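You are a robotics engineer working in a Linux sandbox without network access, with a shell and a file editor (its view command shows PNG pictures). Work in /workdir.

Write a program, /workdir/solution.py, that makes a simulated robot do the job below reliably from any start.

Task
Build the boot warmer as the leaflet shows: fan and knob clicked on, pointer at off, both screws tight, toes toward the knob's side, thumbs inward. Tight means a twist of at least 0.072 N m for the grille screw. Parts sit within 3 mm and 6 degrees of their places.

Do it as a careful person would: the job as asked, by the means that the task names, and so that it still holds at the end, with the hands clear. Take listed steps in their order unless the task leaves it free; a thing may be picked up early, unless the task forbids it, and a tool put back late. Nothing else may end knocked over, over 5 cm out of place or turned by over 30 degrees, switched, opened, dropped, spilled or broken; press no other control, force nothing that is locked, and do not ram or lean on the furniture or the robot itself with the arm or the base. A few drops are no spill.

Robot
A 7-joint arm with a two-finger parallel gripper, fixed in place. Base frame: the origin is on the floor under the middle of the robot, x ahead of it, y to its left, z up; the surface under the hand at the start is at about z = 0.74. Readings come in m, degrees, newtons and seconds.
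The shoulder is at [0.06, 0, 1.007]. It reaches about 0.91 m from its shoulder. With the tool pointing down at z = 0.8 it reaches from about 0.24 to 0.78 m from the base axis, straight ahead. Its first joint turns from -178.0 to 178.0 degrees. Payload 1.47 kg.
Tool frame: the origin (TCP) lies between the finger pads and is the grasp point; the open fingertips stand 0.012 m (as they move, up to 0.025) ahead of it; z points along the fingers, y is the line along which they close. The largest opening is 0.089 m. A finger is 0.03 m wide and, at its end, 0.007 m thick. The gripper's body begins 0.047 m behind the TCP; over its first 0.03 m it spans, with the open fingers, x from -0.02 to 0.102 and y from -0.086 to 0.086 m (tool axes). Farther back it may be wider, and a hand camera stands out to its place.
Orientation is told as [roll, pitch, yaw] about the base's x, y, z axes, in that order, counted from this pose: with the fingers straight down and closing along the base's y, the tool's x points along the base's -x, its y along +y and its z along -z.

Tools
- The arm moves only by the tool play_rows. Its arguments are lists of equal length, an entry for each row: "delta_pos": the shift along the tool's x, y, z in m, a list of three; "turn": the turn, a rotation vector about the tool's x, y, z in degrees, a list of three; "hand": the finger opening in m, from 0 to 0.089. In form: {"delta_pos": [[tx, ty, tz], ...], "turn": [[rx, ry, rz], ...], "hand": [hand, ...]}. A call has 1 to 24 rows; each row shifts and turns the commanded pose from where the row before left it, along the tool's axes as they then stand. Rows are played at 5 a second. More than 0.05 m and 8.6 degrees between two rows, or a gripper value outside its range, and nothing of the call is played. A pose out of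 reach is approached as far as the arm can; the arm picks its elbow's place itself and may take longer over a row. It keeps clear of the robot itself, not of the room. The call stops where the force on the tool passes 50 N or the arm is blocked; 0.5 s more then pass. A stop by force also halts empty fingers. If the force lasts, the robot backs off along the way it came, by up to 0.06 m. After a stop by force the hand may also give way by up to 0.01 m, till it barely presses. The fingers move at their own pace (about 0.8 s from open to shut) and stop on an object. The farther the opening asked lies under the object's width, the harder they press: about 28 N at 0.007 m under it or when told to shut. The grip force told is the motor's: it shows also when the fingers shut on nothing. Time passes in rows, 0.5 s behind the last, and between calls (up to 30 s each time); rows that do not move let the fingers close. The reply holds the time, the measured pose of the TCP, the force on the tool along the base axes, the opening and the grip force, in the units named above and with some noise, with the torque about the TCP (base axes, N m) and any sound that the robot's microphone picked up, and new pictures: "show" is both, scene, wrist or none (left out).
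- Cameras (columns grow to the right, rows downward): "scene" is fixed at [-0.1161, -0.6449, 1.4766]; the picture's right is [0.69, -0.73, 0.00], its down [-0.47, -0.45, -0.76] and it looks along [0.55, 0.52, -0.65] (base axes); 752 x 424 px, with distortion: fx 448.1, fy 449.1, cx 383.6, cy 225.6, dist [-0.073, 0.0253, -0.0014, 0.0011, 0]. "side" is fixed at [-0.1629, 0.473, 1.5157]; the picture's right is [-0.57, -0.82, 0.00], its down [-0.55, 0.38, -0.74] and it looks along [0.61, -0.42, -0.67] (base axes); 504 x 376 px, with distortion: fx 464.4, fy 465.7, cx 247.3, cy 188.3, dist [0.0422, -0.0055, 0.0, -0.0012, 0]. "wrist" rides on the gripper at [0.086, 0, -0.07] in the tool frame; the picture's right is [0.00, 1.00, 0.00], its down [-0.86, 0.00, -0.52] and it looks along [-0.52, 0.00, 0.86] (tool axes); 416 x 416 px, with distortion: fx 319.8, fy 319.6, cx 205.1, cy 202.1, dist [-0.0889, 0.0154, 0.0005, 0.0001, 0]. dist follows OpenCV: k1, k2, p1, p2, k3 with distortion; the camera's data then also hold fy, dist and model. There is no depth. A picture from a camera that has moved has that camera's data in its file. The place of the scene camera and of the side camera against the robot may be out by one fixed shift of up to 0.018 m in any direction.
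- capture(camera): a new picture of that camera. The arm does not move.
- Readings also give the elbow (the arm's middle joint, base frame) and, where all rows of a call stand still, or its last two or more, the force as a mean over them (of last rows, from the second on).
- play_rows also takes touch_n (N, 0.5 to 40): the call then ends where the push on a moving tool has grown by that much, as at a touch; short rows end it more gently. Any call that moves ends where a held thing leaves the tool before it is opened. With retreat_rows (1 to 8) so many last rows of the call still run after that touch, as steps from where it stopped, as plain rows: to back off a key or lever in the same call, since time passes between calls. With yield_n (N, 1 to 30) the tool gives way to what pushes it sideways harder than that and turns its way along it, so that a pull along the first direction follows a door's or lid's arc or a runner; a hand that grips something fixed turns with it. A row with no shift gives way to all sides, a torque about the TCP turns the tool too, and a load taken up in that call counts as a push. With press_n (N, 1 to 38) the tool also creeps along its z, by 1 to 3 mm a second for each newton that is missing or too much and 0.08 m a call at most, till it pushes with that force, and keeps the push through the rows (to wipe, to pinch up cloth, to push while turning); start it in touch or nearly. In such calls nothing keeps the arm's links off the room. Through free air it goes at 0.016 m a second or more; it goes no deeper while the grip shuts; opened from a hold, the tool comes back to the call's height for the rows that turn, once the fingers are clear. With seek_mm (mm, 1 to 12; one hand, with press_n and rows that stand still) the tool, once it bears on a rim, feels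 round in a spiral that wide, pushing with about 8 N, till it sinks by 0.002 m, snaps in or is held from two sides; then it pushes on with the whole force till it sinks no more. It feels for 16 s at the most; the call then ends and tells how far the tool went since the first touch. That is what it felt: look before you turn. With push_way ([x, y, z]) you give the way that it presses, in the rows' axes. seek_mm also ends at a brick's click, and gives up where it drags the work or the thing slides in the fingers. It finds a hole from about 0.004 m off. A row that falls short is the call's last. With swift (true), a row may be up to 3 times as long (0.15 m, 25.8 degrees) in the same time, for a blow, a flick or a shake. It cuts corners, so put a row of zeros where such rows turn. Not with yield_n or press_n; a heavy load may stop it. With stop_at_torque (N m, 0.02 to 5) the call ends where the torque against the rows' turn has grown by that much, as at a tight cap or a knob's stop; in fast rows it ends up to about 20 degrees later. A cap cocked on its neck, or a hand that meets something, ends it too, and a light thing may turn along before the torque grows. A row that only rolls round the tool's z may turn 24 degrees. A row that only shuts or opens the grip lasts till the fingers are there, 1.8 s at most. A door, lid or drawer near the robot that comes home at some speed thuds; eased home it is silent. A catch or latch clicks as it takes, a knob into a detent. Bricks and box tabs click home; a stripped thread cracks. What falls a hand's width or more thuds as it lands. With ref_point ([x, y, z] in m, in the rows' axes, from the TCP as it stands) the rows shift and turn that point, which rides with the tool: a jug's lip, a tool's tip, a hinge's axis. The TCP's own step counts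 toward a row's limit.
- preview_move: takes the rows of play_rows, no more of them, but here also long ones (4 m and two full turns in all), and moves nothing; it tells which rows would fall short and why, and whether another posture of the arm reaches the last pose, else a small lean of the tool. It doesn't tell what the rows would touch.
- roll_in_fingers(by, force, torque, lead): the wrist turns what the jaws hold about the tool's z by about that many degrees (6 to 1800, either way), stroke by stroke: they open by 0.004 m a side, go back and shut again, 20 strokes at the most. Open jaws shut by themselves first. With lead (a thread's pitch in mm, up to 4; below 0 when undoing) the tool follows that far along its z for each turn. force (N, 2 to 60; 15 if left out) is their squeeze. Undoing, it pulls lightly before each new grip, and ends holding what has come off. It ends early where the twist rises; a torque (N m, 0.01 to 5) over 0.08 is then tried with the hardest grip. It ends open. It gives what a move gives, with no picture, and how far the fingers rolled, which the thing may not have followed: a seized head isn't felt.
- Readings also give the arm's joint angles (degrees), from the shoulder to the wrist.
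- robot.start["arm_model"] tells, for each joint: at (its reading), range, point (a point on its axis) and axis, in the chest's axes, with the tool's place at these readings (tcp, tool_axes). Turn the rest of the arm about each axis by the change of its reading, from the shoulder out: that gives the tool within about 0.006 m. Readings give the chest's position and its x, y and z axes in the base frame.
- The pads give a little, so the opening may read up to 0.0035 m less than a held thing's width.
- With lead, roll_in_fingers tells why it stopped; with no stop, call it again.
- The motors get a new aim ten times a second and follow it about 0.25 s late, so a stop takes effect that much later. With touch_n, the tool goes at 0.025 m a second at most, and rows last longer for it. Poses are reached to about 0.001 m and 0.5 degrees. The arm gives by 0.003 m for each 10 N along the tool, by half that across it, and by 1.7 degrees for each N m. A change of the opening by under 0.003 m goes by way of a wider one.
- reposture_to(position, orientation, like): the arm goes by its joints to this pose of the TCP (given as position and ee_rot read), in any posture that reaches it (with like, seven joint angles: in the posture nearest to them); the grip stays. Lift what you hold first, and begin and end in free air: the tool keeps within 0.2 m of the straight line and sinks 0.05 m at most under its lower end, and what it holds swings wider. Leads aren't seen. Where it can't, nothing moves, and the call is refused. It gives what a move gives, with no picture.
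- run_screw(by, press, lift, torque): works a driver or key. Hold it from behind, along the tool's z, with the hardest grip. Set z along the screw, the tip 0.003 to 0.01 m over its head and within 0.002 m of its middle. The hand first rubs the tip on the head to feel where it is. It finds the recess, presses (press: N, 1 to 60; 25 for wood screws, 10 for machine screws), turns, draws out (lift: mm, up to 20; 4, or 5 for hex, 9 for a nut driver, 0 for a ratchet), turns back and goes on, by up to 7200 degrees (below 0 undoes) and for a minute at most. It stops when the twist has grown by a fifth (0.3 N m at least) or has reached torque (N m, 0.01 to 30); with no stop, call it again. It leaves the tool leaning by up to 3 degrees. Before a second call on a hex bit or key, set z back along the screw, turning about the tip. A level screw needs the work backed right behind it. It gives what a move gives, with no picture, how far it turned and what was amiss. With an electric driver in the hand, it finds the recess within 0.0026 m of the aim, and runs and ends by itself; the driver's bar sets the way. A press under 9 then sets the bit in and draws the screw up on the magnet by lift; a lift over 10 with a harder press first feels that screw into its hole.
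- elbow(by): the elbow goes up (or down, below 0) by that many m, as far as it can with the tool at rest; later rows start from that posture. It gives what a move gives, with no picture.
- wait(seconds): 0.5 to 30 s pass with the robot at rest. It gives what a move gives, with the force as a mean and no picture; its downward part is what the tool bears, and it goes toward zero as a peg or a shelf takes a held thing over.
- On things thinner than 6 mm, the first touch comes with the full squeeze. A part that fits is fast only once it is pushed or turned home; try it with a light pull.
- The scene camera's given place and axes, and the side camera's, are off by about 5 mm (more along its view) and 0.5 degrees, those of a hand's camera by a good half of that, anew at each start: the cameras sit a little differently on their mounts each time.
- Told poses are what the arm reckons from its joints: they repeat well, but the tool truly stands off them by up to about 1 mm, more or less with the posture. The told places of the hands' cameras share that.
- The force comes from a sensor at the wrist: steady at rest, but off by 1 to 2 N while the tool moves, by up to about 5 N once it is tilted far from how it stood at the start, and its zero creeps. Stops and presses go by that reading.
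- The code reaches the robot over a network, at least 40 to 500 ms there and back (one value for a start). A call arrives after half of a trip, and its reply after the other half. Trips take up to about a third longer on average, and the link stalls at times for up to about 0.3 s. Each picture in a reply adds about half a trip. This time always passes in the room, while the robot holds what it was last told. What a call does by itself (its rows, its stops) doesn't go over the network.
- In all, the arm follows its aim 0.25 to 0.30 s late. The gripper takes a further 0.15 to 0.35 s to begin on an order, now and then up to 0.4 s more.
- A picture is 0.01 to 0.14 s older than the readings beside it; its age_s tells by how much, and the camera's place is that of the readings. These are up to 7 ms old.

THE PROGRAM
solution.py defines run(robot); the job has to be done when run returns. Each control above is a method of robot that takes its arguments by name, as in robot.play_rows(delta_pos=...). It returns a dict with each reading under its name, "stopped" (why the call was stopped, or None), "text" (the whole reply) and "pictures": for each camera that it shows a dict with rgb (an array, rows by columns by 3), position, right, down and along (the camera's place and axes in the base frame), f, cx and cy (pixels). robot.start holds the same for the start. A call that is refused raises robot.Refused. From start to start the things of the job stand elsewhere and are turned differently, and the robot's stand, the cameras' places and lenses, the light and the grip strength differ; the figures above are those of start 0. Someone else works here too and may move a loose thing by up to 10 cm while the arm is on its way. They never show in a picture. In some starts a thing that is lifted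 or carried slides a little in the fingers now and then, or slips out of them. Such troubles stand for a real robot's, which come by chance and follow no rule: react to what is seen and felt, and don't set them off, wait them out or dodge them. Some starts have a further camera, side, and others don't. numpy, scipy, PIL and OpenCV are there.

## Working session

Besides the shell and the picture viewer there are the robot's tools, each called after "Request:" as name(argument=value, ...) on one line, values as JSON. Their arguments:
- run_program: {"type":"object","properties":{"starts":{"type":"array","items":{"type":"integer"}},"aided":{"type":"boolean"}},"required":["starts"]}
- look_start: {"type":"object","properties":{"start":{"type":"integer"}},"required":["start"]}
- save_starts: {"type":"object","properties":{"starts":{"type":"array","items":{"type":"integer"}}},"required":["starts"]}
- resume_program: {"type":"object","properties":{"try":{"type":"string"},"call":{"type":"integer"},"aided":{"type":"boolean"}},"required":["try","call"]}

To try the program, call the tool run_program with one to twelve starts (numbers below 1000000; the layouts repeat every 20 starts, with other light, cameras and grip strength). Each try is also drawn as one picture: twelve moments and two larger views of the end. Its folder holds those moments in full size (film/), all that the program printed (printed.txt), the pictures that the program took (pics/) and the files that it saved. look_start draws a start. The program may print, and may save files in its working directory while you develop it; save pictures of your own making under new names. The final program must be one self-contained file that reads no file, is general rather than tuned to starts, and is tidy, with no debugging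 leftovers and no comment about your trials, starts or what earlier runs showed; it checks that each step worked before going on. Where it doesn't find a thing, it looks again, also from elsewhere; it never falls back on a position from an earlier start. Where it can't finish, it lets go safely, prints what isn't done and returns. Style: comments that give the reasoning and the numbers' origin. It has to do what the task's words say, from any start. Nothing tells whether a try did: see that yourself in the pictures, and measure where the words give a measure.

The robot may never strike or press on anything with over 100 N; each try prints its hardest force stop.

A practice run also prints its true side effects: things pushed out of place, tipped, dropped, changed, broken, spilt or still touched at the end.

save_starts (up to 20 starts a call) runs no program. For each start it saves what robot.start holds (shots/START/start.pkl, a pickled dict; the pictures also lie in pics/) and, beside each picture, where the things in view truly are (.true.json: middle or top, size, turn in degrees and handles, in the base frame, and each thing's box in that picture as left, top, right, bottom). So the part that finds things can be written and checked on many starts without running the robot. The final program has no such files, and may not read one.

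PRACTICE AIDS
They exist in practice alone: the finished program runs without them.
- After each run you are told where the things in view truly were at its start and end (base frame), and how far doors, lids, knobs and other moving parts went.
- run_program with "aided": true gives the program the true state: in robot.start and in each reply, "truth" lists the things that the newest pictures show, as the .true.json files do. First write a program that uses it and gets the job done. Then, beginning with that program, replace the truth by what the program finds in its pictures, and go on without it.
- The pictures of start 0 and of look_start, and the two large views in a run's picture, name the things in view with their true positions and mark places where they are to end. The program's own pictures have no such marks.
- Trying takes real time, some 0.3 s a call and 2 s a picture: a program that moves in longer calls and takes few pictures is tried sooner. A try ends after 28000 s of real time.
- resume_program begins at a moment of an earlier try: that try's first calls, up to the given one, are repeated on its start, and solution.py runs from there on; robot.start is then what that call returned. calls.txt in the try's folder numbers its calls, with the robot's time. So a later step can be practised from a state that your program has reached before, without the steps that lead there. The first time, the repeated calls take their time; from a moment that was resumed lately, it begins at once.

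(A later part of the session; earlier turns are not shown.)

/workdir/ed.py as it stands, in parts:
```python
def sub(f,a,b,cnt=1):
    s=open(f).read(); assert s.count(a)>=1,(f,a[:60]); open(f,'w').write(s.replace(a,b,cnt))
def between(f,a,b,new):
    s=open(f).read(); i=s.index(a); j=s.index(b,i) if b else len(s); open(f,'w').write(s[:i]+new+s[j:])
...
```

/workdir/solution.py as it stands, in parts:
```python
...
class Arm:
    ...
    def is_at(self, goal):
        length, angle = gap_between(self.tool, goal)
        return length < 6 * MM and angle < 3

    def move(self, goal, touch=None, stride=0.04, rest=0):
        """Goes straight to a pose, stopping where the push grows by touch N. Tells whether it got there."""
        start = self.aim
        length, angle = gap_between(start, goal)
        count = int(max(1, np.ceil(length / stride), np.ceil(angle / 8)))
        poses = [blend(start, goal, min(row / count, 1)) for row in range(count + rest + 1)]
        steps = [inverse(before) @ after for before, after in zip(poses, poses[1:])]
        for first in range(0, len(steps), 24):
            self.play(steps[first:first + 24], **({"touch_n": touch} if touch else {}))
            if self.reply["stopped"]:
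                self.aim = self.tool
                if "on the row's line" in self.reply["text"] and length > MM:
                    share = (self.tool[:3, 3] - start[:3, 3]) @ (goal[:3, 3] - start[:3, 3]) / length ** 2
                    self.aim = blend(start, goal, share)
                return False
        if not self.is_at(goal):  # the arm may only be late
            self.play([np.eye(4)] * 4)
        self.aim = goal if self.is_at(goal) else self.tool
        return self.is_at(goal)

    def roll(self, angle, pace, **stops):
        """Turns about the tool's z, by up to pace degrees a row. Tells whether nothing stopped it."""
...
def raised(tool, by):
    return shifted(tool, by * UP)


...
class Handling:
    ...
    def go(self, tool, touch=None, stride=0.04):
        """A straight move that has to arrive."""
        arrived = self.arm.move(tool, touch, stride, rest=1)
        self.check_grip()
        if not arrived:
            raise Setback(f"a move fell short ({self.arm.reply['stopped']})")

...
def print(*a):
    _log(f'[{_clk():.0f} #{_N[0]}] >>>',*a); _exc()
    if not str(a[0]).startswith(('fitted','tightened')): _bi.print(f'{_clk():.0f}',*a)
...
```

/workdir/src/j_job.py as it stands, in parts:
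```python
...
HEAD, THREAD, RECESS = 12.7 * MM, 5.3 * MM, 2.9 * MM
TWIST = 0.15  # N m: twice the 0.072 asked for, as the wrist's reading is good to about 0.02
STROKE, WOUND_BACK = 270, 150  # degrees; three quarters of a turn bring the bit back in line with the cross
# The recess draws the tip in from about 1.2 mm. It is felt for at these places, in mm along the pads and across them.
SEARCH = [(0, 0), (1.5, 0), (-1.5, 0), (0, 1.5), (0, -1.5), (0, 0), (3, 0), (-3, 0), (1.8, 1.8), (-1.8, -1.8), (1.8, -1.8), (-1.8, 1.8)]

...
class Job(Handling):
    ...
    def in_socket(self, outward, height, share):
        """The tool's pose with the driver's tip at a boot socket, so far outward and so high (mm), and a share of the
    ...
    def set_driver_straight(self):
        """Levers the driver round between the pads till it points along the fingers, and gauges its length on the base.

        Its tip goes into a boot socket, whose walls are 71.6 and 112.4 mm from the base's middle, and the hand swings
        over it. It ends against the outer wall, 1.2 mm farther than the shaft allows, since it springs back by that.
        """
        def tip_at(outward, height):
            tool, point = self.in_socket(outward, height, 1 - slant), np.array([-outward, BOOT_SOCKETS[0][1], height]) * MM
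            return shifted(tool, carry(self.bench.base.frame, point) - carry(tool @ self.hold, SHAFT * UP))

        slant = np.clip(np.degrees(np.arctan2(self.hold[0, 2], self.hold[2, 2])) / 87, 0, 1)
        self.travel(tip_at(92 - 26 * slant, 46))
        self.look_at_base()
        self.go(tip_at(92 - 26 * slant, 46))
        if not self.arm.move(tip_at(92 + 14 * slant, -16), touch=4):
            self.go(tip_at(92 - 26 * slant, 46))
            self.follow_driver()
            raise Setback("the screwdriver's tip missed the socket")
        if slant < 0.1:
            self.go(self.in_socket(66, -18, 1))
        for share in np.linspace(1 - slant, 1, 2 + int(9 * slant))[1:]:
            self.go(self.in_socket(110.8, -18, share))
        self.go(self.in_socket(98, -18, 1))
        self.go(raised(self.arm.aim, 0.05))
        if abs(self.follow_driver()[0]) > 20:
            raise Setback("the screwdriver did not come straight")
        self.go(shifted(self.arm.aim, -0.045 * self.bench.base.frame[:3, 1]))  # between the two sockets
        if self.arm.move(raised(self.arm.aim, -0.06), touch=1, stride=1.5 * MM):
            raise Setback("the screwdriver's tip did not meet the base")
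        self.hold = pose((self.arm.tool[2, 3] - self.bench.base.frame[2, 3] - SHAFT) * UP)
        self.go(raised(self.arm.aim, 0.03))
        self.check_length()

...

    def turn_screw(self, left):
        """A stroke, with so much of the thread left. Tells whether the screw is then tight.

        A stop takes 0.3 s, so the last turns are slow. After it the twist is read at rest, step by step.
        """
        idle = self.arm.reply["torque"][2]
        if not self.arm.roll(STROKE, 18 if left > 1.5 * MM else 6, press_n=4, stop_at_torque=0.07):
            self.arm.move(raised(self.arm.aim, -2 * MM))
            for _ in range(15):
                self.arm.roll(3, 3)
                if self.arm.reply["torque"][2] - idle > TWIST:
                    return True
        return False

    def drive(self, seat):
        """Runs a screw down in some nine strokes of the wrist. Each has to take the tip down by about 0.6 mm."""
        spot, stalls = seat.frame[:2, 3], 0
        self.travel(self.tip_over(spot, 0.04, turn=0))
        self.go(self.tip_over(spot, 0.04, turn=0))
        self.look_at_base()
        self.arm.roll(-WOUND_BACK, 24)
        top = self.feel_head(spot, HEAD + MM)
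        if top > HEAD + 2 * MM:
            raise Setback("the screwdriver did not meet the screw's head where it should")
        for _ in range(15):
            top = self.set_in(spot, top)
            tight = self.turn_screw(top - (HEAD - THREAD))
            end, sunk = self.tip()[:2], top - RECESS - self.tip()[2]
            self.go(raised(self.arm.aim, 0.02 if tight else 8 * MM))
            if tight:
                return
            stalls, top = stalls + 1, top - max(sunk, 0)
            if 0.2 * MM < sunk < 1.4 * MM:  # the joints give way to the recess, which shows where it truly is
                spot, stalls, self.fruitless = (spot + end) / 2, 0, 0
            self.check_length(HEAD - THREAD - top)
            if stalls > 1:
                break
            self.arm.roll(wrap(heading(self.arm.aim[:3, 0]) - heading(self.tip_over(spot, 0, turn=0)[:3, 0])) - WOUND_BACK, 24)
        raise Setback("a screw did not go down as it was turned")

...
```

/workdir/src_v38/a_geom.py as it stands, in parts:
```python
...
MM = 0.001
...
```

```bash
cd /workdir && grep -B12 -A14 "fell short (None)" runs/043_start47/log.txt | cut -c1-210; grep -n "] \(take\|look_\|stand\|shift\|set_down\|recover\|drag\|clear\)\|examine\|>>>" runs/043_start47/log.txt | sed -n '/screw slipped/,/fitted: screw/p' | cut -c1-170
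```

```text
   enter True at -2.5 [[-0.1, -0.1], [0.5, 0.0], [0.0, -0.3]] [-0.5, 0.6]
      #1029 play1 T3 t2031 p[0.4392, 0.5, 0.9264] [-0.4, -4.4, -135.4] F[-0.5, -1.3, 0.8] Tz-0.03 op47.3/23.6 q7 7 
      #1030 play6 T3 t2033 p[0.4396, 0.5, 0.9114] [-0.4, -4.4, -135.4] F[-0.5, -1.2, 2.1] Tz-0.01 op47.3/23.2 q7 7 ["stopped in row 6: the force on the tool changed by as much as was asked; the commanded pose n
      #1031 play2 T7 t2035 p[0.4397, 0.5002, 0.9115] [-0.4, -4.4, -135.4] F[-0.6, -1.3, 1.6] Tz-0.03 op47.3/24.0 q7 7 ["stopped in row 2: the force on the tool changed by as much as was asked; the commanded pos
      #1032 play3 T12 t2036 p[0.44, 0.5007, 0.911] [-0.2, -4.3, -135.5] F[-1.5, -3.5, 11.5] Tz-0.01 op47.3/23.2 q7 8 
      #1033 play4  t2038 p[0.44, 0.5007, 0.9107] [-0.3, -4.2, -135.4] F[-1.6, -2.1, 10.2] Tz-0.03 op47.3/23.3 q7 8 
      #1034 play1  t2039 p[0.44, 0.5007, 0.9107] [-0.3, -4.2, -135.4] F[-1.5, -2.0, 10.2] Tz-0.03 op47.3/23.9 q7 8 
   press True left 0.9 short 0
      #1035 play1  t2040 p[0.4401, 0.5007, 0.9107] [-0.3, -4.2, -135.4] F[-1.3, -1.9, 10.1] Tz-0.03 op47.3/23.4 q7 8 
      #1036 play3  t2043 p[0.44, 0.5008, 0.9107] [-0.2, -4.2, -135.4] F[-0.7, -1.3, 1.3] Tz-0.02 op53.7/0.0 q7 8 
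      #1037 play5  t2045 p[0.4392, 0.5005, 0.9484] [-0.2, -4.2, -135.4] F[-0.3, -1.4, 1.2] Tz-0.03 op53.7/0.1 q7 8 
      #1038 play4  t2046 p[0.4392, 0.5004, 0.9482] [-0.2, -4.2, -135.4] F[-0.4, -1.2, 1.3] Tz-0.03 op53.7/0.1 q7 8 
[2046 #1038] >>> setback: a move fell short (None)
[2046] recover
      #1039 play3  t2048 p[0.3672, 0.4043, 0.9489] [-0.2, -4.3, -135.4] F[-0.3, -1.3, 1.1] Tz-0.03 op53.7/0.0 q7 8 
      picture 185
   base 1.00 d[0.2, 0.8, 0.0] r[0.0, 0.0, 0.3] (468.1,398.5,795.0;-45.0)
      #1041 play3  t2051 p[0.3673, 0.4046, 0.9488] [-0.2, -4.4, -135.4] F[-0.5, -1.4, 1.2] Tz-0.02 op88.3/0.1 q7 8 
      #1042 repo  t2053 p[0.4381, 0.5027, 0.9992] [-0.1, 0.0, -126.9] F[-0.6, -1.2, 1.3] Tz-0.04 op88.3/0.1 q7 0 
      #1043 play2  t2054 p[0.438, 0.5022, 0.9993] [-0.1, 0.0, -127.0] F[-0.4, -1.4, 1.1] Tz-0.03 op88.3/0.1 q7 0 
      picture 186
   base 1.00 d[0.2, -0.5, 0.0] r[0.0, 0.0, -0.1] (467.9,398.0,795.0;-45.1)
   sitting boot nozzle 0.0 pics 2 p186 cpu 0.4 None
[2054 #1044] >>> fitted: boot nozzle
[2054] ==== call 1044 fit_part ['boot nozzle']
[2054] take boot nozzle (390.5,727.5,740.0;-17.3) cost 7.1 w 47 gap 6.0 tilt 25 skew 0.0 tips [-0.0, 5.0, 24.8] short 0
      #1045 play3  t2057 p[0.438, 0.5022, 0.9992] [-0.1, 0.0, -127.0] F[-0.3, -1.3, 1.1] Tz-0.03 op58.3/0.1 q7 0 
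246:[320 #186] >>> setback: the screw slipped out of the fingers
247:[320] recover
248:[320] look_around
275:   examine screw p48-50 0.36 [542, 485, 744] lean 83 down [-0.99, -0.0, -0.12] TRUE None cpu 8
277:[377] stand_up
278:[377] clear_way
279:[377] shift
280:[377] take screw (543.1,475.4,742.4;-86.2) cost 4.4 w 9 gap 3.0 tilt 0 skew 0 tips [-4.2, -0.0, 26.6] short 0 lean 83>83 endtilt 0
297:[411] set_down
320:   examine screw p55-57 0.48 [572, 131, 744] lean 83 down [-0.99, -0.0, -0.12] TRUE None cpu 8
321:[452] stand_up
322:[452] clear_way
323:[452] shift
324:[452] take screw (580.6,125.5,742.4;-34.3) cost 2.0 w 9 gap 6.0 tilt 0 skew 0 tips [-3.0, 0.0, 16.1] short 0 lean 83>83 endtilt 0
342:[501] set_down
365:   examine screw p62-64 0.53 [570, 130, 744] lean 83 down [-0.99, 0.0, -0.12] TRUE None cpu 8
366:[539] stand_up
367:[539] take screw (580.2,131.4,742.4;8.6) cost 10.7 w 9 gap 6.0 tilt 55 skew 0 tips [9.4, 0.0, 8.6] short 0 lean 83>0 endtilt 28
385:[572] set_down
408:   examine screw p69-71 0.66 [571, 129, 750] lean 0 down [-0.0, -0.0, -1.0] TRUE None cpu 9
409:[612] take screw (570.7,129.2,740.0;14.3) cost 0.9 w 9 gap 6.0 tilt 0 skew 0.0 tips [0.0, 7.5, 13.5] short 0
455:[676 #350] >>> fitted: screw
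```

```bash
cd /workdir && cat > e5.py <<'E'
from ed import *
sub(A,"self.aim = goal if self.is_at(goal) else self.tool","self.aim = goal if touch or self.is_at(goal) else self.tool")
sub(J,'''        over it. It ends against the outer wall, 1.2 mm farther than the shaft allows, since it springs back by that.
''','''        over it. The shaft, 5.5 mm thick, ends against the outer wall; the last steps make up for what the arm gives.
''')
sub(J,'''            self.go(self.in_socket(110.8, -18, share))
''','''            self.go(self.in_socket(109.7, -18, share))
        for _ in range(3):
            self.arm.aim = self.arm.tool
            self.go(self.in_socket(109.7, -18, 1))
''')
sub(J,"touch=1, stride=1.5 * MM):","touch=2, stride=MM):")
sub(J,"SEARCH = [(0, 0), (1.5, 0), (-1.5, 0), (0, 1.5), (0, -1.5), (0, 0), (3, 0), (-3, 0), (1.8, 1.8), (-1.8, -1.8), (1.8, -1.8), (-1.8, 1.8)]",
"SEARCH = [(0, 0), (-1.5, 0), (1.5, 0), (0, -1.5), (0, 1.5), (-1.7, -1.7), (1.7, 1.7), (-1.7, 1.7), (1.7, -1.7), (-2.7, 0), (2.7, 0)]")
between(J,'    def turn_screw','    def drive(','''    def turn_screw(self, left):
        """A stroke, with so much of the thread left. Tells whether the screw is then tight.

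        A stop takes 0.3 s and the twist grows by 0.01 N m a degree, so the last turns are slow. After the stop, the arm's
        spring presses with 7 N and the twist is read at rest, step by step. A bit that climbs out shows in the push.
        """
        idle, twists = self.arm.reply["torque"][2], [0]
        if self.arm.roll(STROKE, 18 if left > 1.5 * MM else 6, press_n=4, stop_at_torque=0.07):
            return False
        self.arm.move(raised(self.arm.aim, -3 * MM))
        push = self.arm.reply["force"][2]
        while min(twists[-2:]) < TWIST and len(twists) < 13 and self.arm.reply["force"][2] < push + 3:
            self.arm.roll(3, 3)
            twists.append(self.arm.reply["torque"][2] - idle)
        return min(twists[-2:]) >= TWIST

''')
sub(J,"TWIST = 0.15  # N m: twice the 0.072","TWIST = 0.14  # N m: twice the 0.072")
sub(J,"0.02 if tight else 8 * MM","0.02 if tight else 9 * MM")
E
python3 e5.py; sed -n '/def set_driver_straight/,/def check_length/p' src/j_job.py; cat build.py; cat src/a_geom.py | head -30; python3 build.py final; grep -n -i "trial\|start [0-9]\|earlier\|run [0-9]\|tried\|debug\|TODO" solution.py | cut -c1-160; python3 -m pyflakes solution.py 2>&1 | head
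```

```text
    def set_driver_straight(self):
        """Levers the driver round between the pads till it points along the fingers, and gauges its length on the base.

        Its tip goes into a boot socket, whose walls are 71.6 and 112.4 mm from the base's middle, and the hand swings
        over it. The shaft, 5.5 mm thick, ends against the outer wall; the last steps make up for what the arm gives.
        """
        def tip_at(outward, height):
            tool, point = self.in_socket(outward, height, 1 - slant), np.array([-outward, BOOT_SOCKETS[0][1], height]) * MM
            return shifted(tool, carry(self.bench.base.frame, point) - carry(tool @ self.hold, SHAFT * UP))

        slant = np.clip(np.degrees(np.arctan2(self.hold[0, 2], self.hold[2, 2])) / 87, 0, 1)
        self.travel(tip_at(92 - 26 * slant, 46))
        self.look_at_base()
        self.go(tip_at(92 - 26 * slant, 46))
        if not self.arm.move(tip_at(92 + 14 * slant, -16), touch=4):
            self.go(tip_at(92 - 26 * slant, 46))
            self.follow_driver()
            raise Setback("the screwdriver's tip missed the socket")
        if slant < 0.1:
            self.go(self.in_socket(66, -18, 1))
        for share in np.linspace(1 - slant, 1, 2 + int(9 * slant))[1:]:
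            self.go(self.in_socket(109.7, -18, share))
        for _ in range(3):
            self.arm.aim = self.arm.tool
            self.go(self.in_socket(109.7, -18, 1))
        self.go(self.in_socket(98, -18, 1))
        self.go(raised(self.arm.aim, 0.05))
        if abs(self.follow_driver()[0]) > 20:
            raise Setback("the screwdriver did not come straight")
        self.go(shifted(self.arm.aim, -0.045 * self.bench.base.frame[:3, 1]))  # between the two sockets
        if self.arm.move(raised(self.arm.aim, -0.06), touch=2, stride=MM):
            raise Setback("the screwdriver's tip did not meet the base")
        self.hold = pose((self.arm.tool[2, 3] - self.bench.base.frame[2, 3] - SHAFT) * UP)
        self.go(raised(self.arm.aim, 0.03))
        self.check_length()

    def check_length(self, lost=0.0):
import glob,sys
src='\n\n'.join(open(f).read().strip('\n')+'\n' for f in sorted(glob.glob('/workdir/src/*.py')))
if 'final' not in sys.argv: src+=open('/workdir/devtail.py').read()
for a in sys.argv[1:]:
    if a.endswith('.py'): src+=open(a).read()
open('/workdir/solution.py','w').write(src); compile(src,'solution.py','exec'); print(len(src.split('\n')),'lines')
import collections
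import functools
import itertools

import cv2
import numpy as np
from scipy.spatial import ConvexHull
from scipy.spatial.transform import Rotation

MM = 0.001
UP = np.array([0.0, 0.0, 1.0])


# ---------------------------------------------------------------- geometry
# A pose is a 4 x 4 matrix. Lengths are in m and angles in degrees.

def pose(position=(0, 0, 0), axes=None):
    out = np.eye(4)
    out[:3, 3] = position
    if axes is not None:
        out[:3, :3] = axes
    return out


def rotation(vector):
    """The matrix of a rotation vector in degrees."""
    return cv2.Rodrigues(np.radians(np.asarray(vector, float)))[0]


def rotation_vector(axes):
2515 lines
1404:        self.tried = []  # the tool's poses in the grasps that this step has tried so far
1456:            pick_cost += 1.5 * sum(length < 0.025 and angle < 20 for length, angle in (gap_between(tool, old) for old in self.tried))
1637:    """A step did not go as it should, and may be tried again."""
1823:        The robot makes its own check of such a way; where it refuses, higher ways are tried.
1847:        self.planner.tried.append(tool())
2003:# Where a part meets the rim instead of going in, it is tried beside that. The mates' chamfers catch it
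2040:        self.planner.tried, self.visited = [], []
2120:                self.stand_up(things[len(self.planner.tried) // 4 % len(things)])
2123:                thing = standing[len(self.planner.tried) % len(standing)]
python3.13: No module named pyflakes
```

```bash
cd /workdir && cat > unused.py <<'E'
import ast,re,collections
s=open('solution.py').read(); t=ast.parse(s); words=collections.Counter(re.findall(r'\w+',re.sub(r'#.*','',s)))
names=set()
for n in ast.walk(t):
    if isinstance(n,(ast.FunctionDef,ast.ClassDef)): names.add(n.name)
    if isinstance(n,ast.Name) and isinstance(n.ctx,ast.Store): names.add(n.id)
    if isinstance(n,ast.Attribute) and isinstance(n.ctx,ast.Store): names.add(n.attr)
    if isinstance(n,(ast.Import,ast.ImportFrom)): names|={a.asname or a.name for a in n.names}
print([n for n in names if words[n]<2])
for f in ast.walk(t):
    if isinstance(f,ast.FunctionDef):
        loads={n.id for n in ast.walk(f) if isinstance(n,ast.Name) and isinstance(n.ctx,ast.Load)}
        u=[n.id for n in ast.walk(f) if isinstance(n,ast.Name) and isinstance(n.ctx,ast.Store) and n.id not in loads and n.id!='_']+[a.arg for a in f.args.args if a.arg not in loads and a.arg!='self']
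        if u: print(f.name,u)
print(max(map(len,s.split('\n'))), sum(len(l)>130 for l in s.split('\n')))
E
python3 unused.py; cat src/b0_hand.py | head -24; grep -h '^\s*#\|"""' src/a_geom.py src/c_edges.py src/d_parts.py src/e_find.py src/g_plan.py | sed 's/^ *//' | cut -c1-135 | head -170
```

```text
[]
guesses ['left', 'top']
edges ['eye', 'spacing']
edges ['eye']
edges ['eye', 'spacing']
148 23
# ---------------------------------------------------------------- the hand's shape
# Sizes are in mm in the tool frame, from the robot's description and from pictures of the hand.

SHOULDER = np.array([0.06, 0.0, 1.007])
WIDE_OPEN = 0.089
CAMERA = pose([0.0862, 0.0, -0.0695], rotation([0, -31.14, 0]) @ rotation([0, 0, 90]))  # the hand camera's told place
PAD_HALF_WIDTH, PAD_LENGTH, PALM = 15 * MM, 42 * MM, -46.5 * MM
# The palm, the housing, the camera, its bracket, and a box opposite the camera.
BODY = [block(42, 108, -80, -46.5), cylinder(84, -250, -77), block(40, 36, -102, -64, x=90), block(50, 20, -140, -85, x=58),
        block(24, 40, -140, -86, x=-48)]
HULL = Solid(np.vstack([solid.corners for solid in BODY])).corners


def tip_depth(opening):
    """How far the fingertips stand ahead of the TCP. They ride on 55 mm links: 12 mm open, 25 mm shut."""
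    return 0.012 + 0.055 * (np.sqrt(1 - ((opening / 2 - 0.009) / 0.055) ** 2) - 0.7643)


@functools.cache
def fingers_at(millimetres):
    half, tip = millimetres / 2, tip_depth(millimetres * MM) / MM
    pads = [solid for side in (-1, 1) for solid in (block(30, 7, tip - 42, tip, y=side * (half + 3.5)),
                                                    block(30, 14, tip - 42, tip - 7, y=side * (half + 7.5)))]
    links = [loft(oblong(22, 17, tip - 40, y=side * (half + 10)), oblong(22, 17, tip - 54, y=side * (half + 10)),
# ---------------------------------------------------------------- geometry
# A pose is a 4 x 4 matrix. Lengths are in m and angles in degrees.
"""The matrix of a rotation vector in degrees."""
"""Points given in a frame, told in the frame's parent."""
"""The level distance between two poses."""
"""The pose shifted by step[:3] and turned about its origin by step[3:] (radians), in the parent's axes."""
"""A convex body: its corners, its face planes, and its edges with the two faces that meet in each."""
"""Its corners, and points along its edges, which a lens shows bent."""
"""How far points lie outside; near corners it tells too little, which errs on the safe side."""
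"""Points all over the body, about spacing apart."""
"""At what share of the way from the eye to each point the body, grown by swell, begins; 1 if it is not met."""
"""The corners (m) of a level rectangle given in mm, rounded by radius, counter-clockwise."""
"""Evenly spread points on line segments: the points, their directions, and each one's segment."""
# ---------------------------------------------------------------- pictures and edge fitting
# The wood's usual tint (see Picture.tint), and the parts' hues against it as measured in the hand camera.
"""A picture with its camera. frame is the camera's pose: x right, y down, z along the view."""
"""Fills the outline of a convex body, given by points on it, into a mask."""
"""Whether the spheres round two shapes overlap as seen from here."""
"""Which points are hidden behind some (shape, pose), grown by swell."""
"""Which points lie in the picture, clear of the fingers."""
"""1 where the picture is not taken up by the robot's own fingers."""
"""Values of an image between its pixels; 0 outside it."""
"""Brightness and two colour differences. Brightness counts half, since shadows change it most."""
"""log(R/G), log(G/B) and log brightness, each less the wood's, which takes out colour cast and exposure."""
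"""From 0 to 1 for each pixel, how much it looks like that colour."""
"""Where a dark grey ground lies in the picture, only what is clearly brighter counts as grey from now on."""
"""A closed line on a level face. sign is 1 if it is darker inside, -1 if lighter, 0 if either."""
"""A thing as convex solids, with marks drawn on them."""
"""Points on the outlines, sharp creases and marks seen from eye: points, directions, signs."""
"""The edges that a picture shows on a thing, in the tool frame. It stands in for the thing's shape where only
a change of pose is asked for: the shape then has to give no more than the edges' rough distances."""
"""The share of the edges that a picture bears out. Only those count that would show a slide between the pads."""
"""A shape's edge points in one picture, each with the offset (px) to the edge that the picture shows there."""
# Of several edges the nearer is preferred, unless a farther one is much stronger.
# Grain makes slopes of up to 2 grey levels per pixel; from 8 on an edge counts in full.
"""Gauss-Newton with Cauchy weights on misses(step); stiffness pulls each parameter toward no change."""
"""The share of a shape's visible edge that the pictures bear out to within 1 px."""
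"""Moves a pose along the given freedoms till the shape's edges lie on those in the pictures.
"""
# What the edges leave undecided stays as it is: 10 mm or 0.5 rad cost as much as one pixel.
# ---------------------------------------------------------------- the kit
# All sizes are in mm, measured from close pictures of the parts. A part's origin is the middle of its foot.
"""Two opposite faces for the pads: the line of closing (degrees from the part's x), the width between
Faces that are not firm are rounded; they serve to move a part on the bench, but not to fit it."""
"""A sort of thing. turns is how often it looks the same in one turn (0: round), and tinted lists the solids that
settles, it falls back on its foot: that is some 10 degrees short of having its middle over the foot's edge."""
"""The other poses in which it may lie, some 25 degrees apart: first on those faces of its hull that hold its
middle lowest, then in any way, since it may lean on something."""
# A screw stands on its tip, on the bench or 7 mm higher in a hole of the wooden block.
# The knob's pointer is the white bar toward its -x.
# The boot nozzle's toe is toward its -y, the glove nozzle's thumb toward its +x.
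# The driver's origin is where the shaft leaves the handle, and its z runs to the tip. Neck and cap are yellow.
# It lies on handle and tip, which sets its axis 13.3 mm high and 3.2 degrees downhill.
# Large things are looked for first, so that a piece of one is not taken for a small one.
# The base's origin is the middle of its top; its knob is toward -y. The fingers can enter the fan's pocket.
# The knob's shaft, the print beside it, the fan's shaft and the leaflet's white border can pass for a screw.
# The leaflet is an A3 card that leans back by 30 degrees; its origin is the middle of its lower edge.
# ---------------------------------------------------------------- finding things
"""How a colour shows on the level z in plan: its mean and its best over the pictures that see each cell."""
"""The level pose at which sets of probe points (plan, points) read most from their plans, and the mean reading."""
"""The base's rough pose, but for a half turn: a dark oblong with wood all round. Also how well that fits, up to 1."""
"""The base's pose from the hand's pictures; the sockets tell which way round it stands."""
"""The leaflet's pose: a leaning oblong that hides the wood, somewhere behind the base."""
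"""Where the hand camera truly sits against its told place, and the base's pose.
"""
# The unknowns: the camera's shift and turn, the base's move, and the arm's own error at each station.
# They are expected within 3 mm and 0.3 degrees, freely, and within 0.5 mm; so much costs as much as 2 pixels.
"""By how many degrees it is off standing on its foot."""
"""A thing drawn small: the corner of its patch in the picture, where it shows its colour, and a ring round it."""
"""A patch of an image, which may reach over its border."""
"""How much of a thing's outline its colour fills, less how much of the ring round it, where the masks are open."""
"""Rough poses of a kind in one picture: its drawing, at every turn, is slid over each patch of its colour."""
"""What is known to stand on the bench."""
# The bench top is the hull of the wood that adjoins the base.
"""1 where a picture shows the bench top and no known thing."""
"""A rough pose refined in the pictures that show it, as a thing with a score up to 1."""
# Grey sides can take on the wood's tint, so a long outline that fits very well makes up for the colour.
"""Whether the bench or a known thing lies within 5 mm under a thing."""
"""The share of a thing that a picture can show, and a mask of the pixels that tell about it."""
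"""Brings the loose things that a close picture shows up to date, and forgets those that have gone.
"""
# A fallen screw is left as it was found from three sides; in one picture its reflections and its shadow mislead.
# One edge is easily taken for the next, and some parts look nearly the same from behind.
"""The loose things that have come to lie on the base."""
"""Whether a thing would be out of the arm's reach, off the bench or in it, or inside another."""
"""Guesses for a screw in the wooden block, where too little of it shows to find it by its outline."""
"""Adds what the pictures show of missing things as they are laid out."""
"""How a fallen thing may lie, on the bench, on the base or on other things, the likeliest first; and the masks used.
"""
# The driver's shaft and the fringe round blue look grey, and nearly everything has specks like a screw.
"""Finds from close pictures how a thing lies. The likelier a pose, the more often it is shaken and fitted again."""
# It is taken to rest flat unless it fits clearly better when it leans; a screw's few edges fit in many ways.
"""The poses near a pose in which a thing rests on bench or base, with its middle over the face it lies on."""
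"""The four nearest of the pictures that show a thing, and their masks."""
"""The best so many of some (score, pose), without those that are much like a better one."""
"""A thing's pose, turned about the upright through its middle."""
"""The poses, in its own frame, in which a thing looks the same."""
"""Whether two poses of a thing are much the same."""
# ---------------------------------------------------------------- room, grasps and paths
"""The bench top and some things as obstacles."""
"""The least room that points have, when each needs some extra."""
"""A way to hold a thing: hold is the thing's pose in the tool frame. Where the fingertips have to come nearer
to the bench than can be told by sight, the last of the way down, feel, is gone by touch."""
"""Families of grasps on a thing where it rests, the best first. A family shares the tool's direction.
"""
# Each choice sets the middle of the fingertips' ends sideways and deep from the middle of the face.
# Best is much of the pads on the faces, over the thing's axis, low down, and with the tool upright.
# The thing must miss the palm. Between the fingers it has less room behind the pads, where the links
# lean inward to 13 mm from the middle.
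# A way to take a thing to a goal. It is let go short of the goal by so much; skew is how far the hand is turned
# from square to the thing, which the closing fingers then turn to themselves.
"""Chooses grasps and paths that keep the hand, the arm and what it holds clear of the things on the bench."""
"""How awkward the arm is in a run of poses; infinite if it cannot take them in one posture, or has no room."""
"""The hand's room on its way in and up. Sets the grasp's gap to share the room between both sides of the fingers."""
"""How far above a goal a held thing must be let go for the hand to have room, and that room."""
"""The best way to take a thing to one of the goals, if it beats the best so far."""
# No way is free of all faults, so what could be better by less than a sixth is not worked out.
"""Places in easy reach where the bench was seen bare and there is most room, the best first."""
"""A thing's poses when it touches the bench at a spot in one of some attitudes, turned any way."""
"""A way to stand a fallen thing at one of some spots, or so nearly that it settles on its foot.
"""
"""A way to one of some spots, where the thing rests as it does now. onward(stand-in) tells what it would cost
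to go on from there."""
"""Two poses of the shut fingers on a thing's top, between which they draw it to where it has more room; or None."""
"""Whether hand, arm and load (points in the tool frame, or None) keep a margin from everything."""
"""Whether a straight move away from a tight place has room; the farther on, the more it needs."""
"""Poses above a pose, with their joint angles, that can be reached from it in a straight line; the nearest first.
"""
# Backing along the fingers keeps the place in the camera's view.
"""Lists of (pose, joints) that lead by the joints to above a goal: straight over, or by poses near the robot."""
```

```bash
cd /workdir && grep -n '.\{131,\}' src/*.py | cut -c1-190; grep -n "left, top" src/e_find.py
```

```text
src/a_geom.py:97:        return np.vstack([self.corners, along_edges(self.ends[np.linalg.norm(np.diff(self.ends, axis=1)[:, 0], axis=1) > 0.08], 0.02)[0]])
src/b0_hand.py:41:        ends = MM * np.array([[[14.7, inner + 8.3, 8.7], [14.7, inner + 8.3, -4.3]], [[14.7, inner + 3, 10.7], [14.7, inner + 7.6, 10.7]],
src/c_edges.py:139:                    value = ramp(along, start, start + 0.25) * ramp(aside / np.maximum(along, 0.3) / np.linalg.norm(aim), 0.45, 0.25)
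src/d_parts.py:127:    [Mark(oblong(40.8, 30.8, 0, 0, *at), 1) for at in BOOT_SOCKETS] + [Mark(oblong(25.8, 19.8, 0, 0, *at), 1) for at in GLOVE_SOCKETS]
src/e_find.py:308:        if np.linalg.norm(thing.middle - SHOULDER) > 0.96 or self.top.distance(thing.middle) > 0 or points[:, 2].min() < TABLE - depth:
src/e_find.py:316:        return [(1.0, holder.frame @ pose([x * MM, 0, IN_BLOCK])) for holder in self.of(BLOCK) for x in (-20, 20) if kind is SCREW]
src/e_find.py:322:            rough = [guess for picture, mask in zip(pictures, masks) for guess in guesses(picture, mask, kind, kind.stands, TABLE)]
src/e_find.py:348:                for _, frame in sorted(guesses(picture, part, kind, kind.stands + kind.falls, level), key=lambda guess: -guess[0])[:100]:
src/g_plan.py:76:            ends, clearance, touched, cover = (values[cover > (0.25 if firm else 0.15)] for values in (ends, clearance, touched, cover))
src/g_plan.py:81:            cost = (grip.cost + abs(tilt) / 12 + ramp(abs(tilt), 50, 63) + 4 * (1 - cover) + np.linalg.norm((patch - centre)[:, :2], axis=1) / 0.005
src/g_plan.py:92:                if np.abs(kept - end).sum(1).min() > (2 + len(family) / 4) * MM and not np.any(between & (end[2] - skin[:, 2] > deepest)):
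src/g_plan.py:177:            pick_cost += 1.5 * sum(length < 0.025 and angle < 20 for length, angle in (gap_between(tool, old) for old in self.tried))
src/g_plan.py:205:        merit, spots = np.minimum(clear, 0.09) - 0.15 * np.abs(reach - 0.48) - 0.02 * np.linalg.norm(points - thing.middle, axis=1), []
src/g_plan.py:207:            if clear[index] > thing.kind.shape.radius / 2 + 0.025 and all(np.linalg.norm(points[index] - spot) > 0.07 for spot in spots):
src/g_plan.py:257:            rooms = [other.kind.body.distance(carry(inverse(other.frame), body + share * step + 3 * MM * UP)).min() + 0.02 * (1 - share)
src/g_plan.py:259:            return min(*rooms, -self.bench.top.distance(top + step) - 0.02) - 0.1 * abs(np.linalg.norm((top + step - SHOULDER)[:2]) - 0.48)
src/i_handling.py:249:        """Follows a thing that has slid between the pads, down by its weight or up where it was pushed, and tilted in doing so."""
src/j_job.py:13:SEARCH = [(0, 0), (-1.5, 0), (1.5, 0), (0, -1.5), (0, 1.5), (-1.7, -1.7), (1.7, 1.7), (-1.7, 1.7), (1.7, -1.7), (-2.7, 0), (2.7, 0)]
src/j_job.py:188:            self.arm.move(raised(home, short or -(2 + force / 3) * MM), touch=force, stride=(1 if seat.kind is SCREW else 3.5) * MM)
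src/j_job.py:197:            return "snap" in self.arm.heard or left < 2.5 * MM and not self.arm.move(raised(self.arm.aim, 5 * MM), touch=4, stride=MM)
src/j_job.py:211:        for picture in itertools.chain([self.arm.look()], self.side_views(thing.middle, (0.2, 0.26, 0.34), (-10, 0, 15), [thing])):
src/j_job.py:488:        if np.linalg.norm(driver.middle - carry(home, DRIVER.shape.middle)) > 0.04 or angle_between(driver.frame[:3, 2], home[:3, 2]) > 20:
src/j_job.py:504:        steps = [f"fit a {seat.kind.name}" for seat in self.seats if not seat.thing] + ["tighten a screw"] * len(self.loose_screws)
166:    for (left, top, width, height, area), centre in zip(stats[1:], centres[1:]):
```

```bash
cd /workdir && ls src && wc -l src/*.py solution.py && head -40 src/a_geom.py && sed -n 160,170p src/e_find.py && grep -c '.\{131,\}' src/*.py
```

```text
a_geom.py
b0_hand.py
c_edges.py
d_parts.py
e_find.py
f_arm.py
g_plan.py
h_steps.py
i_handling.py
j_job.py
   163 src/a_geom.py
    56 src/b0_hand.py
   317 src/c_edges.py
   137 src/d_parts.py
   428 src/e_find.py
   168 src/f_arm.py
   319 src/g_plan.py
    31 src/h_steps.py
   365 src/i_handling.py
   514 src/j_job.py
  2514 solution.py
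  5012 total
import collections
import functools
import itertools

import cv2
import numpy as np
from scipy.spatial import ConvexHull
from scipy.spatial.transform import Rotation

MM = 0.001
UP = np.array([0.0, 0.0, 1.0])


# ---------------------------------------------------------------- geometry
# A pose is a 4 x 4 matrix. Lengths are in m and angles in degrees.

def pose(position=(0, 0, 0), axes=None):
    out = np.eye(4)
    out[:3, 3] = position
    if axes is not None:
        out[:3, :3] = axes
    return out


def rotation(vector):
    """The matrix of a rotation vector in degrees."""
    return cv2.Rodrigues(np.radians(np.asarray(vector, float)))[0]


def rotation_vector(axes):
    return Rotation.from_matrix(axes).as_rotvec(degrees=True)


def spin(yaw, position=(0, 0, 0)):
    return pose(position, rotation([0, 0, yaw]))


def inverse(frame):
    return pose(-frame[:3, :3].T @ frame[:3, 3], frame[:3, :3].T)

def guesses(picture, mask, kind, rests, level):
    """Rough poses of a kind in one picture: its drawing, at every turn, is slid over each patch of its colour."""
    value = np.where(mask > 0, picture.likeness(kind.colour), 0.3).astype(np.float32)
    patches = cv2.morphologyEx(np.uint8(value > 0.5), cv2.MORPH_CLOSE, np.ones((3, 3), np.uint8))
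    _, _, stats, centres = cv2.connectedComponentsWithStats(patches)
    found = []
    for (left, top, width, height, area), centre in zip(stats[1:], centres[1:]):
        for rest in rests if area >= 5 else ():
            tinted = np.vstack([kind.shape.solids[index].corners for index in kind.tinted[:1 if kind is DRIVER else None]])
            anchor = (tinted.min(0) + tinted.max(0)) / 2
            z = level + carry(rest, anchor)[2]
src/a_geom.py:1
src/b0_hand.py:1
src/c_edges.py:1
src/d_parts.py:1
src/e_find.py:4
src/f_arm.py:0
src/g_plan.py:8
src/h_steps.py:0
src/i_handling.py:1
src/j_job.py:6
```

```bash
cd /workdir && grep -n '.\{131,\}' src/*.py; cat build.py; cat ed.py
```

```text
src/a_geom.py:97:        return np.vstack([self.corners, along_edges(self.ends[np.linalg.norm(np.diff(self.ends, axis=1)[:, 0], axis=1) > 0.08], 0.02)[0]])
src/b0_hand.py:41:        ends = MM * np.array([[[14.7, inner + 8.3, 8.7], [14.7, inner + 8.3, -4.3]], [[14.7, inner + 3, 10.7], [14.7, inner + 7.6, 10.7]],
src/c_edges.py:139:                    value = ramp(along, start, start + 0.25) * ramp(aside / np.maximum(along, 0.3) / np.linalg.norm(aim), 0.45, 0.25)
src/d_parts.py:127:    [Mark(oblong(40.8, 30.8, 0, 0, *at), 1) for at in BOOT_SOCKETS] + [Mark(oblong(25.8, 19.8, 0, 0, *at), 1) for at in GLOVE_SOCKETS]
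src/e_find.py:308:        if np.linalg.norm(thing.middle - SHOULDER) > 0.96 or self.top.distance(thing.middle) > 0 or points[:, 2].min() < TABLE - depth:
src/e_find.py:316:        return [(1.0, holder.frame @ pose([x * MM, 0, IN_BLOCK])) for holder in self.of(BLOCK) for x in (-20, 20) if kind is SCREW]
src/e_find.py:322:            rough = [guess for picture, mask in zip(pictures, masks) for guess in guesses(picture, mask, kind, kind.stands, TABLE)]
src/e_find.py:348:                for _, frame in sorted(guesses(picture, part, kind, kind.stands + kind.falls, level), key=lambda guess: -guess[0])[:100]:
src/g_plan.py:76:            ends, clearance, touched, cover = (values[cover > (0.25 if firm else 0.15)] for values in (ends, clearance, touched, cover))
src/g_plan.py:81:            cost = (grip.cost + abs(tilt) / 12 + ramp(abs(tilt), 50, 63) + 4 * (1 - cover) + np.linalg.norm((patch - centre)[:, :2], axis=1) / 0.005
src/g_plan.py:92:                if np.abs(kept - end).sum(1).min() > (2 + len(family) / 4) * MM and not np.any(between & (end[2] - skin[:, 2] > deepest)):
src/g_plan.py:177:            pick_cost += 1.5 * sum(length < 0.025 and angle < 20 for length, angle in (gap_between(tool, old) for old in self.tried))
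src/g_plan.py:205:        merit, spots = np.minimum(clear, 0.09) - 0.15 * np.abs(reach - 0.48) - 0.02 * np.linalg.norm(points - thing.middle, axis=1), []
src/g_plan.py:207:            if clear[index] > thing.kind.shape.radius / 2 + 0.025 and all(np.linalg.norm(points[index] - spot) > 0.07 for spot in spots):
src/g_plan.py:257:            rooms = [other.kind.body.distance(carry(inverse(other.frame), body + share * step + 3 * MM * UP)).min() + 0.02 * (1 - share)
src/g_plan.py:259:            return min(*rooms, -self.bench.top.distance(top + step) - 0.02) - 0.1 * abs(np.linalg.norm((top + step - SHOULDER)[:2]) - 0.48)
src/i_handling.py:249:        """Follows a thing that has slid between the pads, down by its weight or up where it was pushed, and tilted in doing so."""
src/j_job.py:13:SEARCH = [(0, 0), (-1.5, 0), (1.5, 0), (0, -1.5), (0, 1.5), (-1.7, -1.7), (1.7, 1.7), (-1.7, 1.7), (1.7, -1.7), (-2.7, 0), (2.7, 0)]
src/j_job.py:188:            self.arm.move(raised(home, short or -(2 + force / 3) * MM), touch=force, stride=(1 if seat.kind is SCREW else 3.5) * MM)
src/j_job.py:197:            return "snap" in self.arm.heard or left < 2.5 * MM and not self.arm.move(raised(self.arm.aim, 5 * MM), touch=4, stride=MM)
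src/j_job.py:211:        for picture in itertools.chain([self.arm.look()], self.side_views(thing.middle, (0.2, 0.26, 0.34), (-10, 0, 15), [thing])):
src/j_job.py:488:        if np.linalg.norm(driver.middle - carry(home, DRIVER.shape.middle)) > 0.04 or angle_between(driver.frame[:3, 2], home[:3, 2]) > 20:
src/j_job.py:504:        steps = [f"fit a {seat.kind.name}" for seat in self.seats if not seat.thing] + ["tighten a screw"] * len(self.loose_screws)
import glob,sys
src='\n\n'.join(open(f).read().strip('\n')+'\n' for f in sorted(glob.glob('/workdir/src/*.py')))
if 'final' not in sys.argv: src+=open('/workdir/devtail.py').read()
for a in sys.argv[1:]:
    if a.endswith('.py'): src+=open(a).read()
open('/workdir/solution.py','w').write(src); compile(src,'solution.py','exec'); print(len(src.split('\n')),'lines')
def sub(f,a,b,cnt=1):
    s=open(f).read(); assert s.count(a)>=1,(f,a[:60]); open(f,'w').write(s.replace(a,b,cnt))
def between(f,a,b,new):
    s=open(f).read(); i=s.index(a); j=s.index(b,i) if b else len(s); open(f,'w').write(s[:i]+new+s[j:])
A='src/f_arm.py'; H='src/i_handling.py'; J='src/j_job.py'; G='src/g_plan.py'; F='src/e_find.py'; P='src/d_parts.py'; C='src/c_edges.py'; S='src/h_steps.py'
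```

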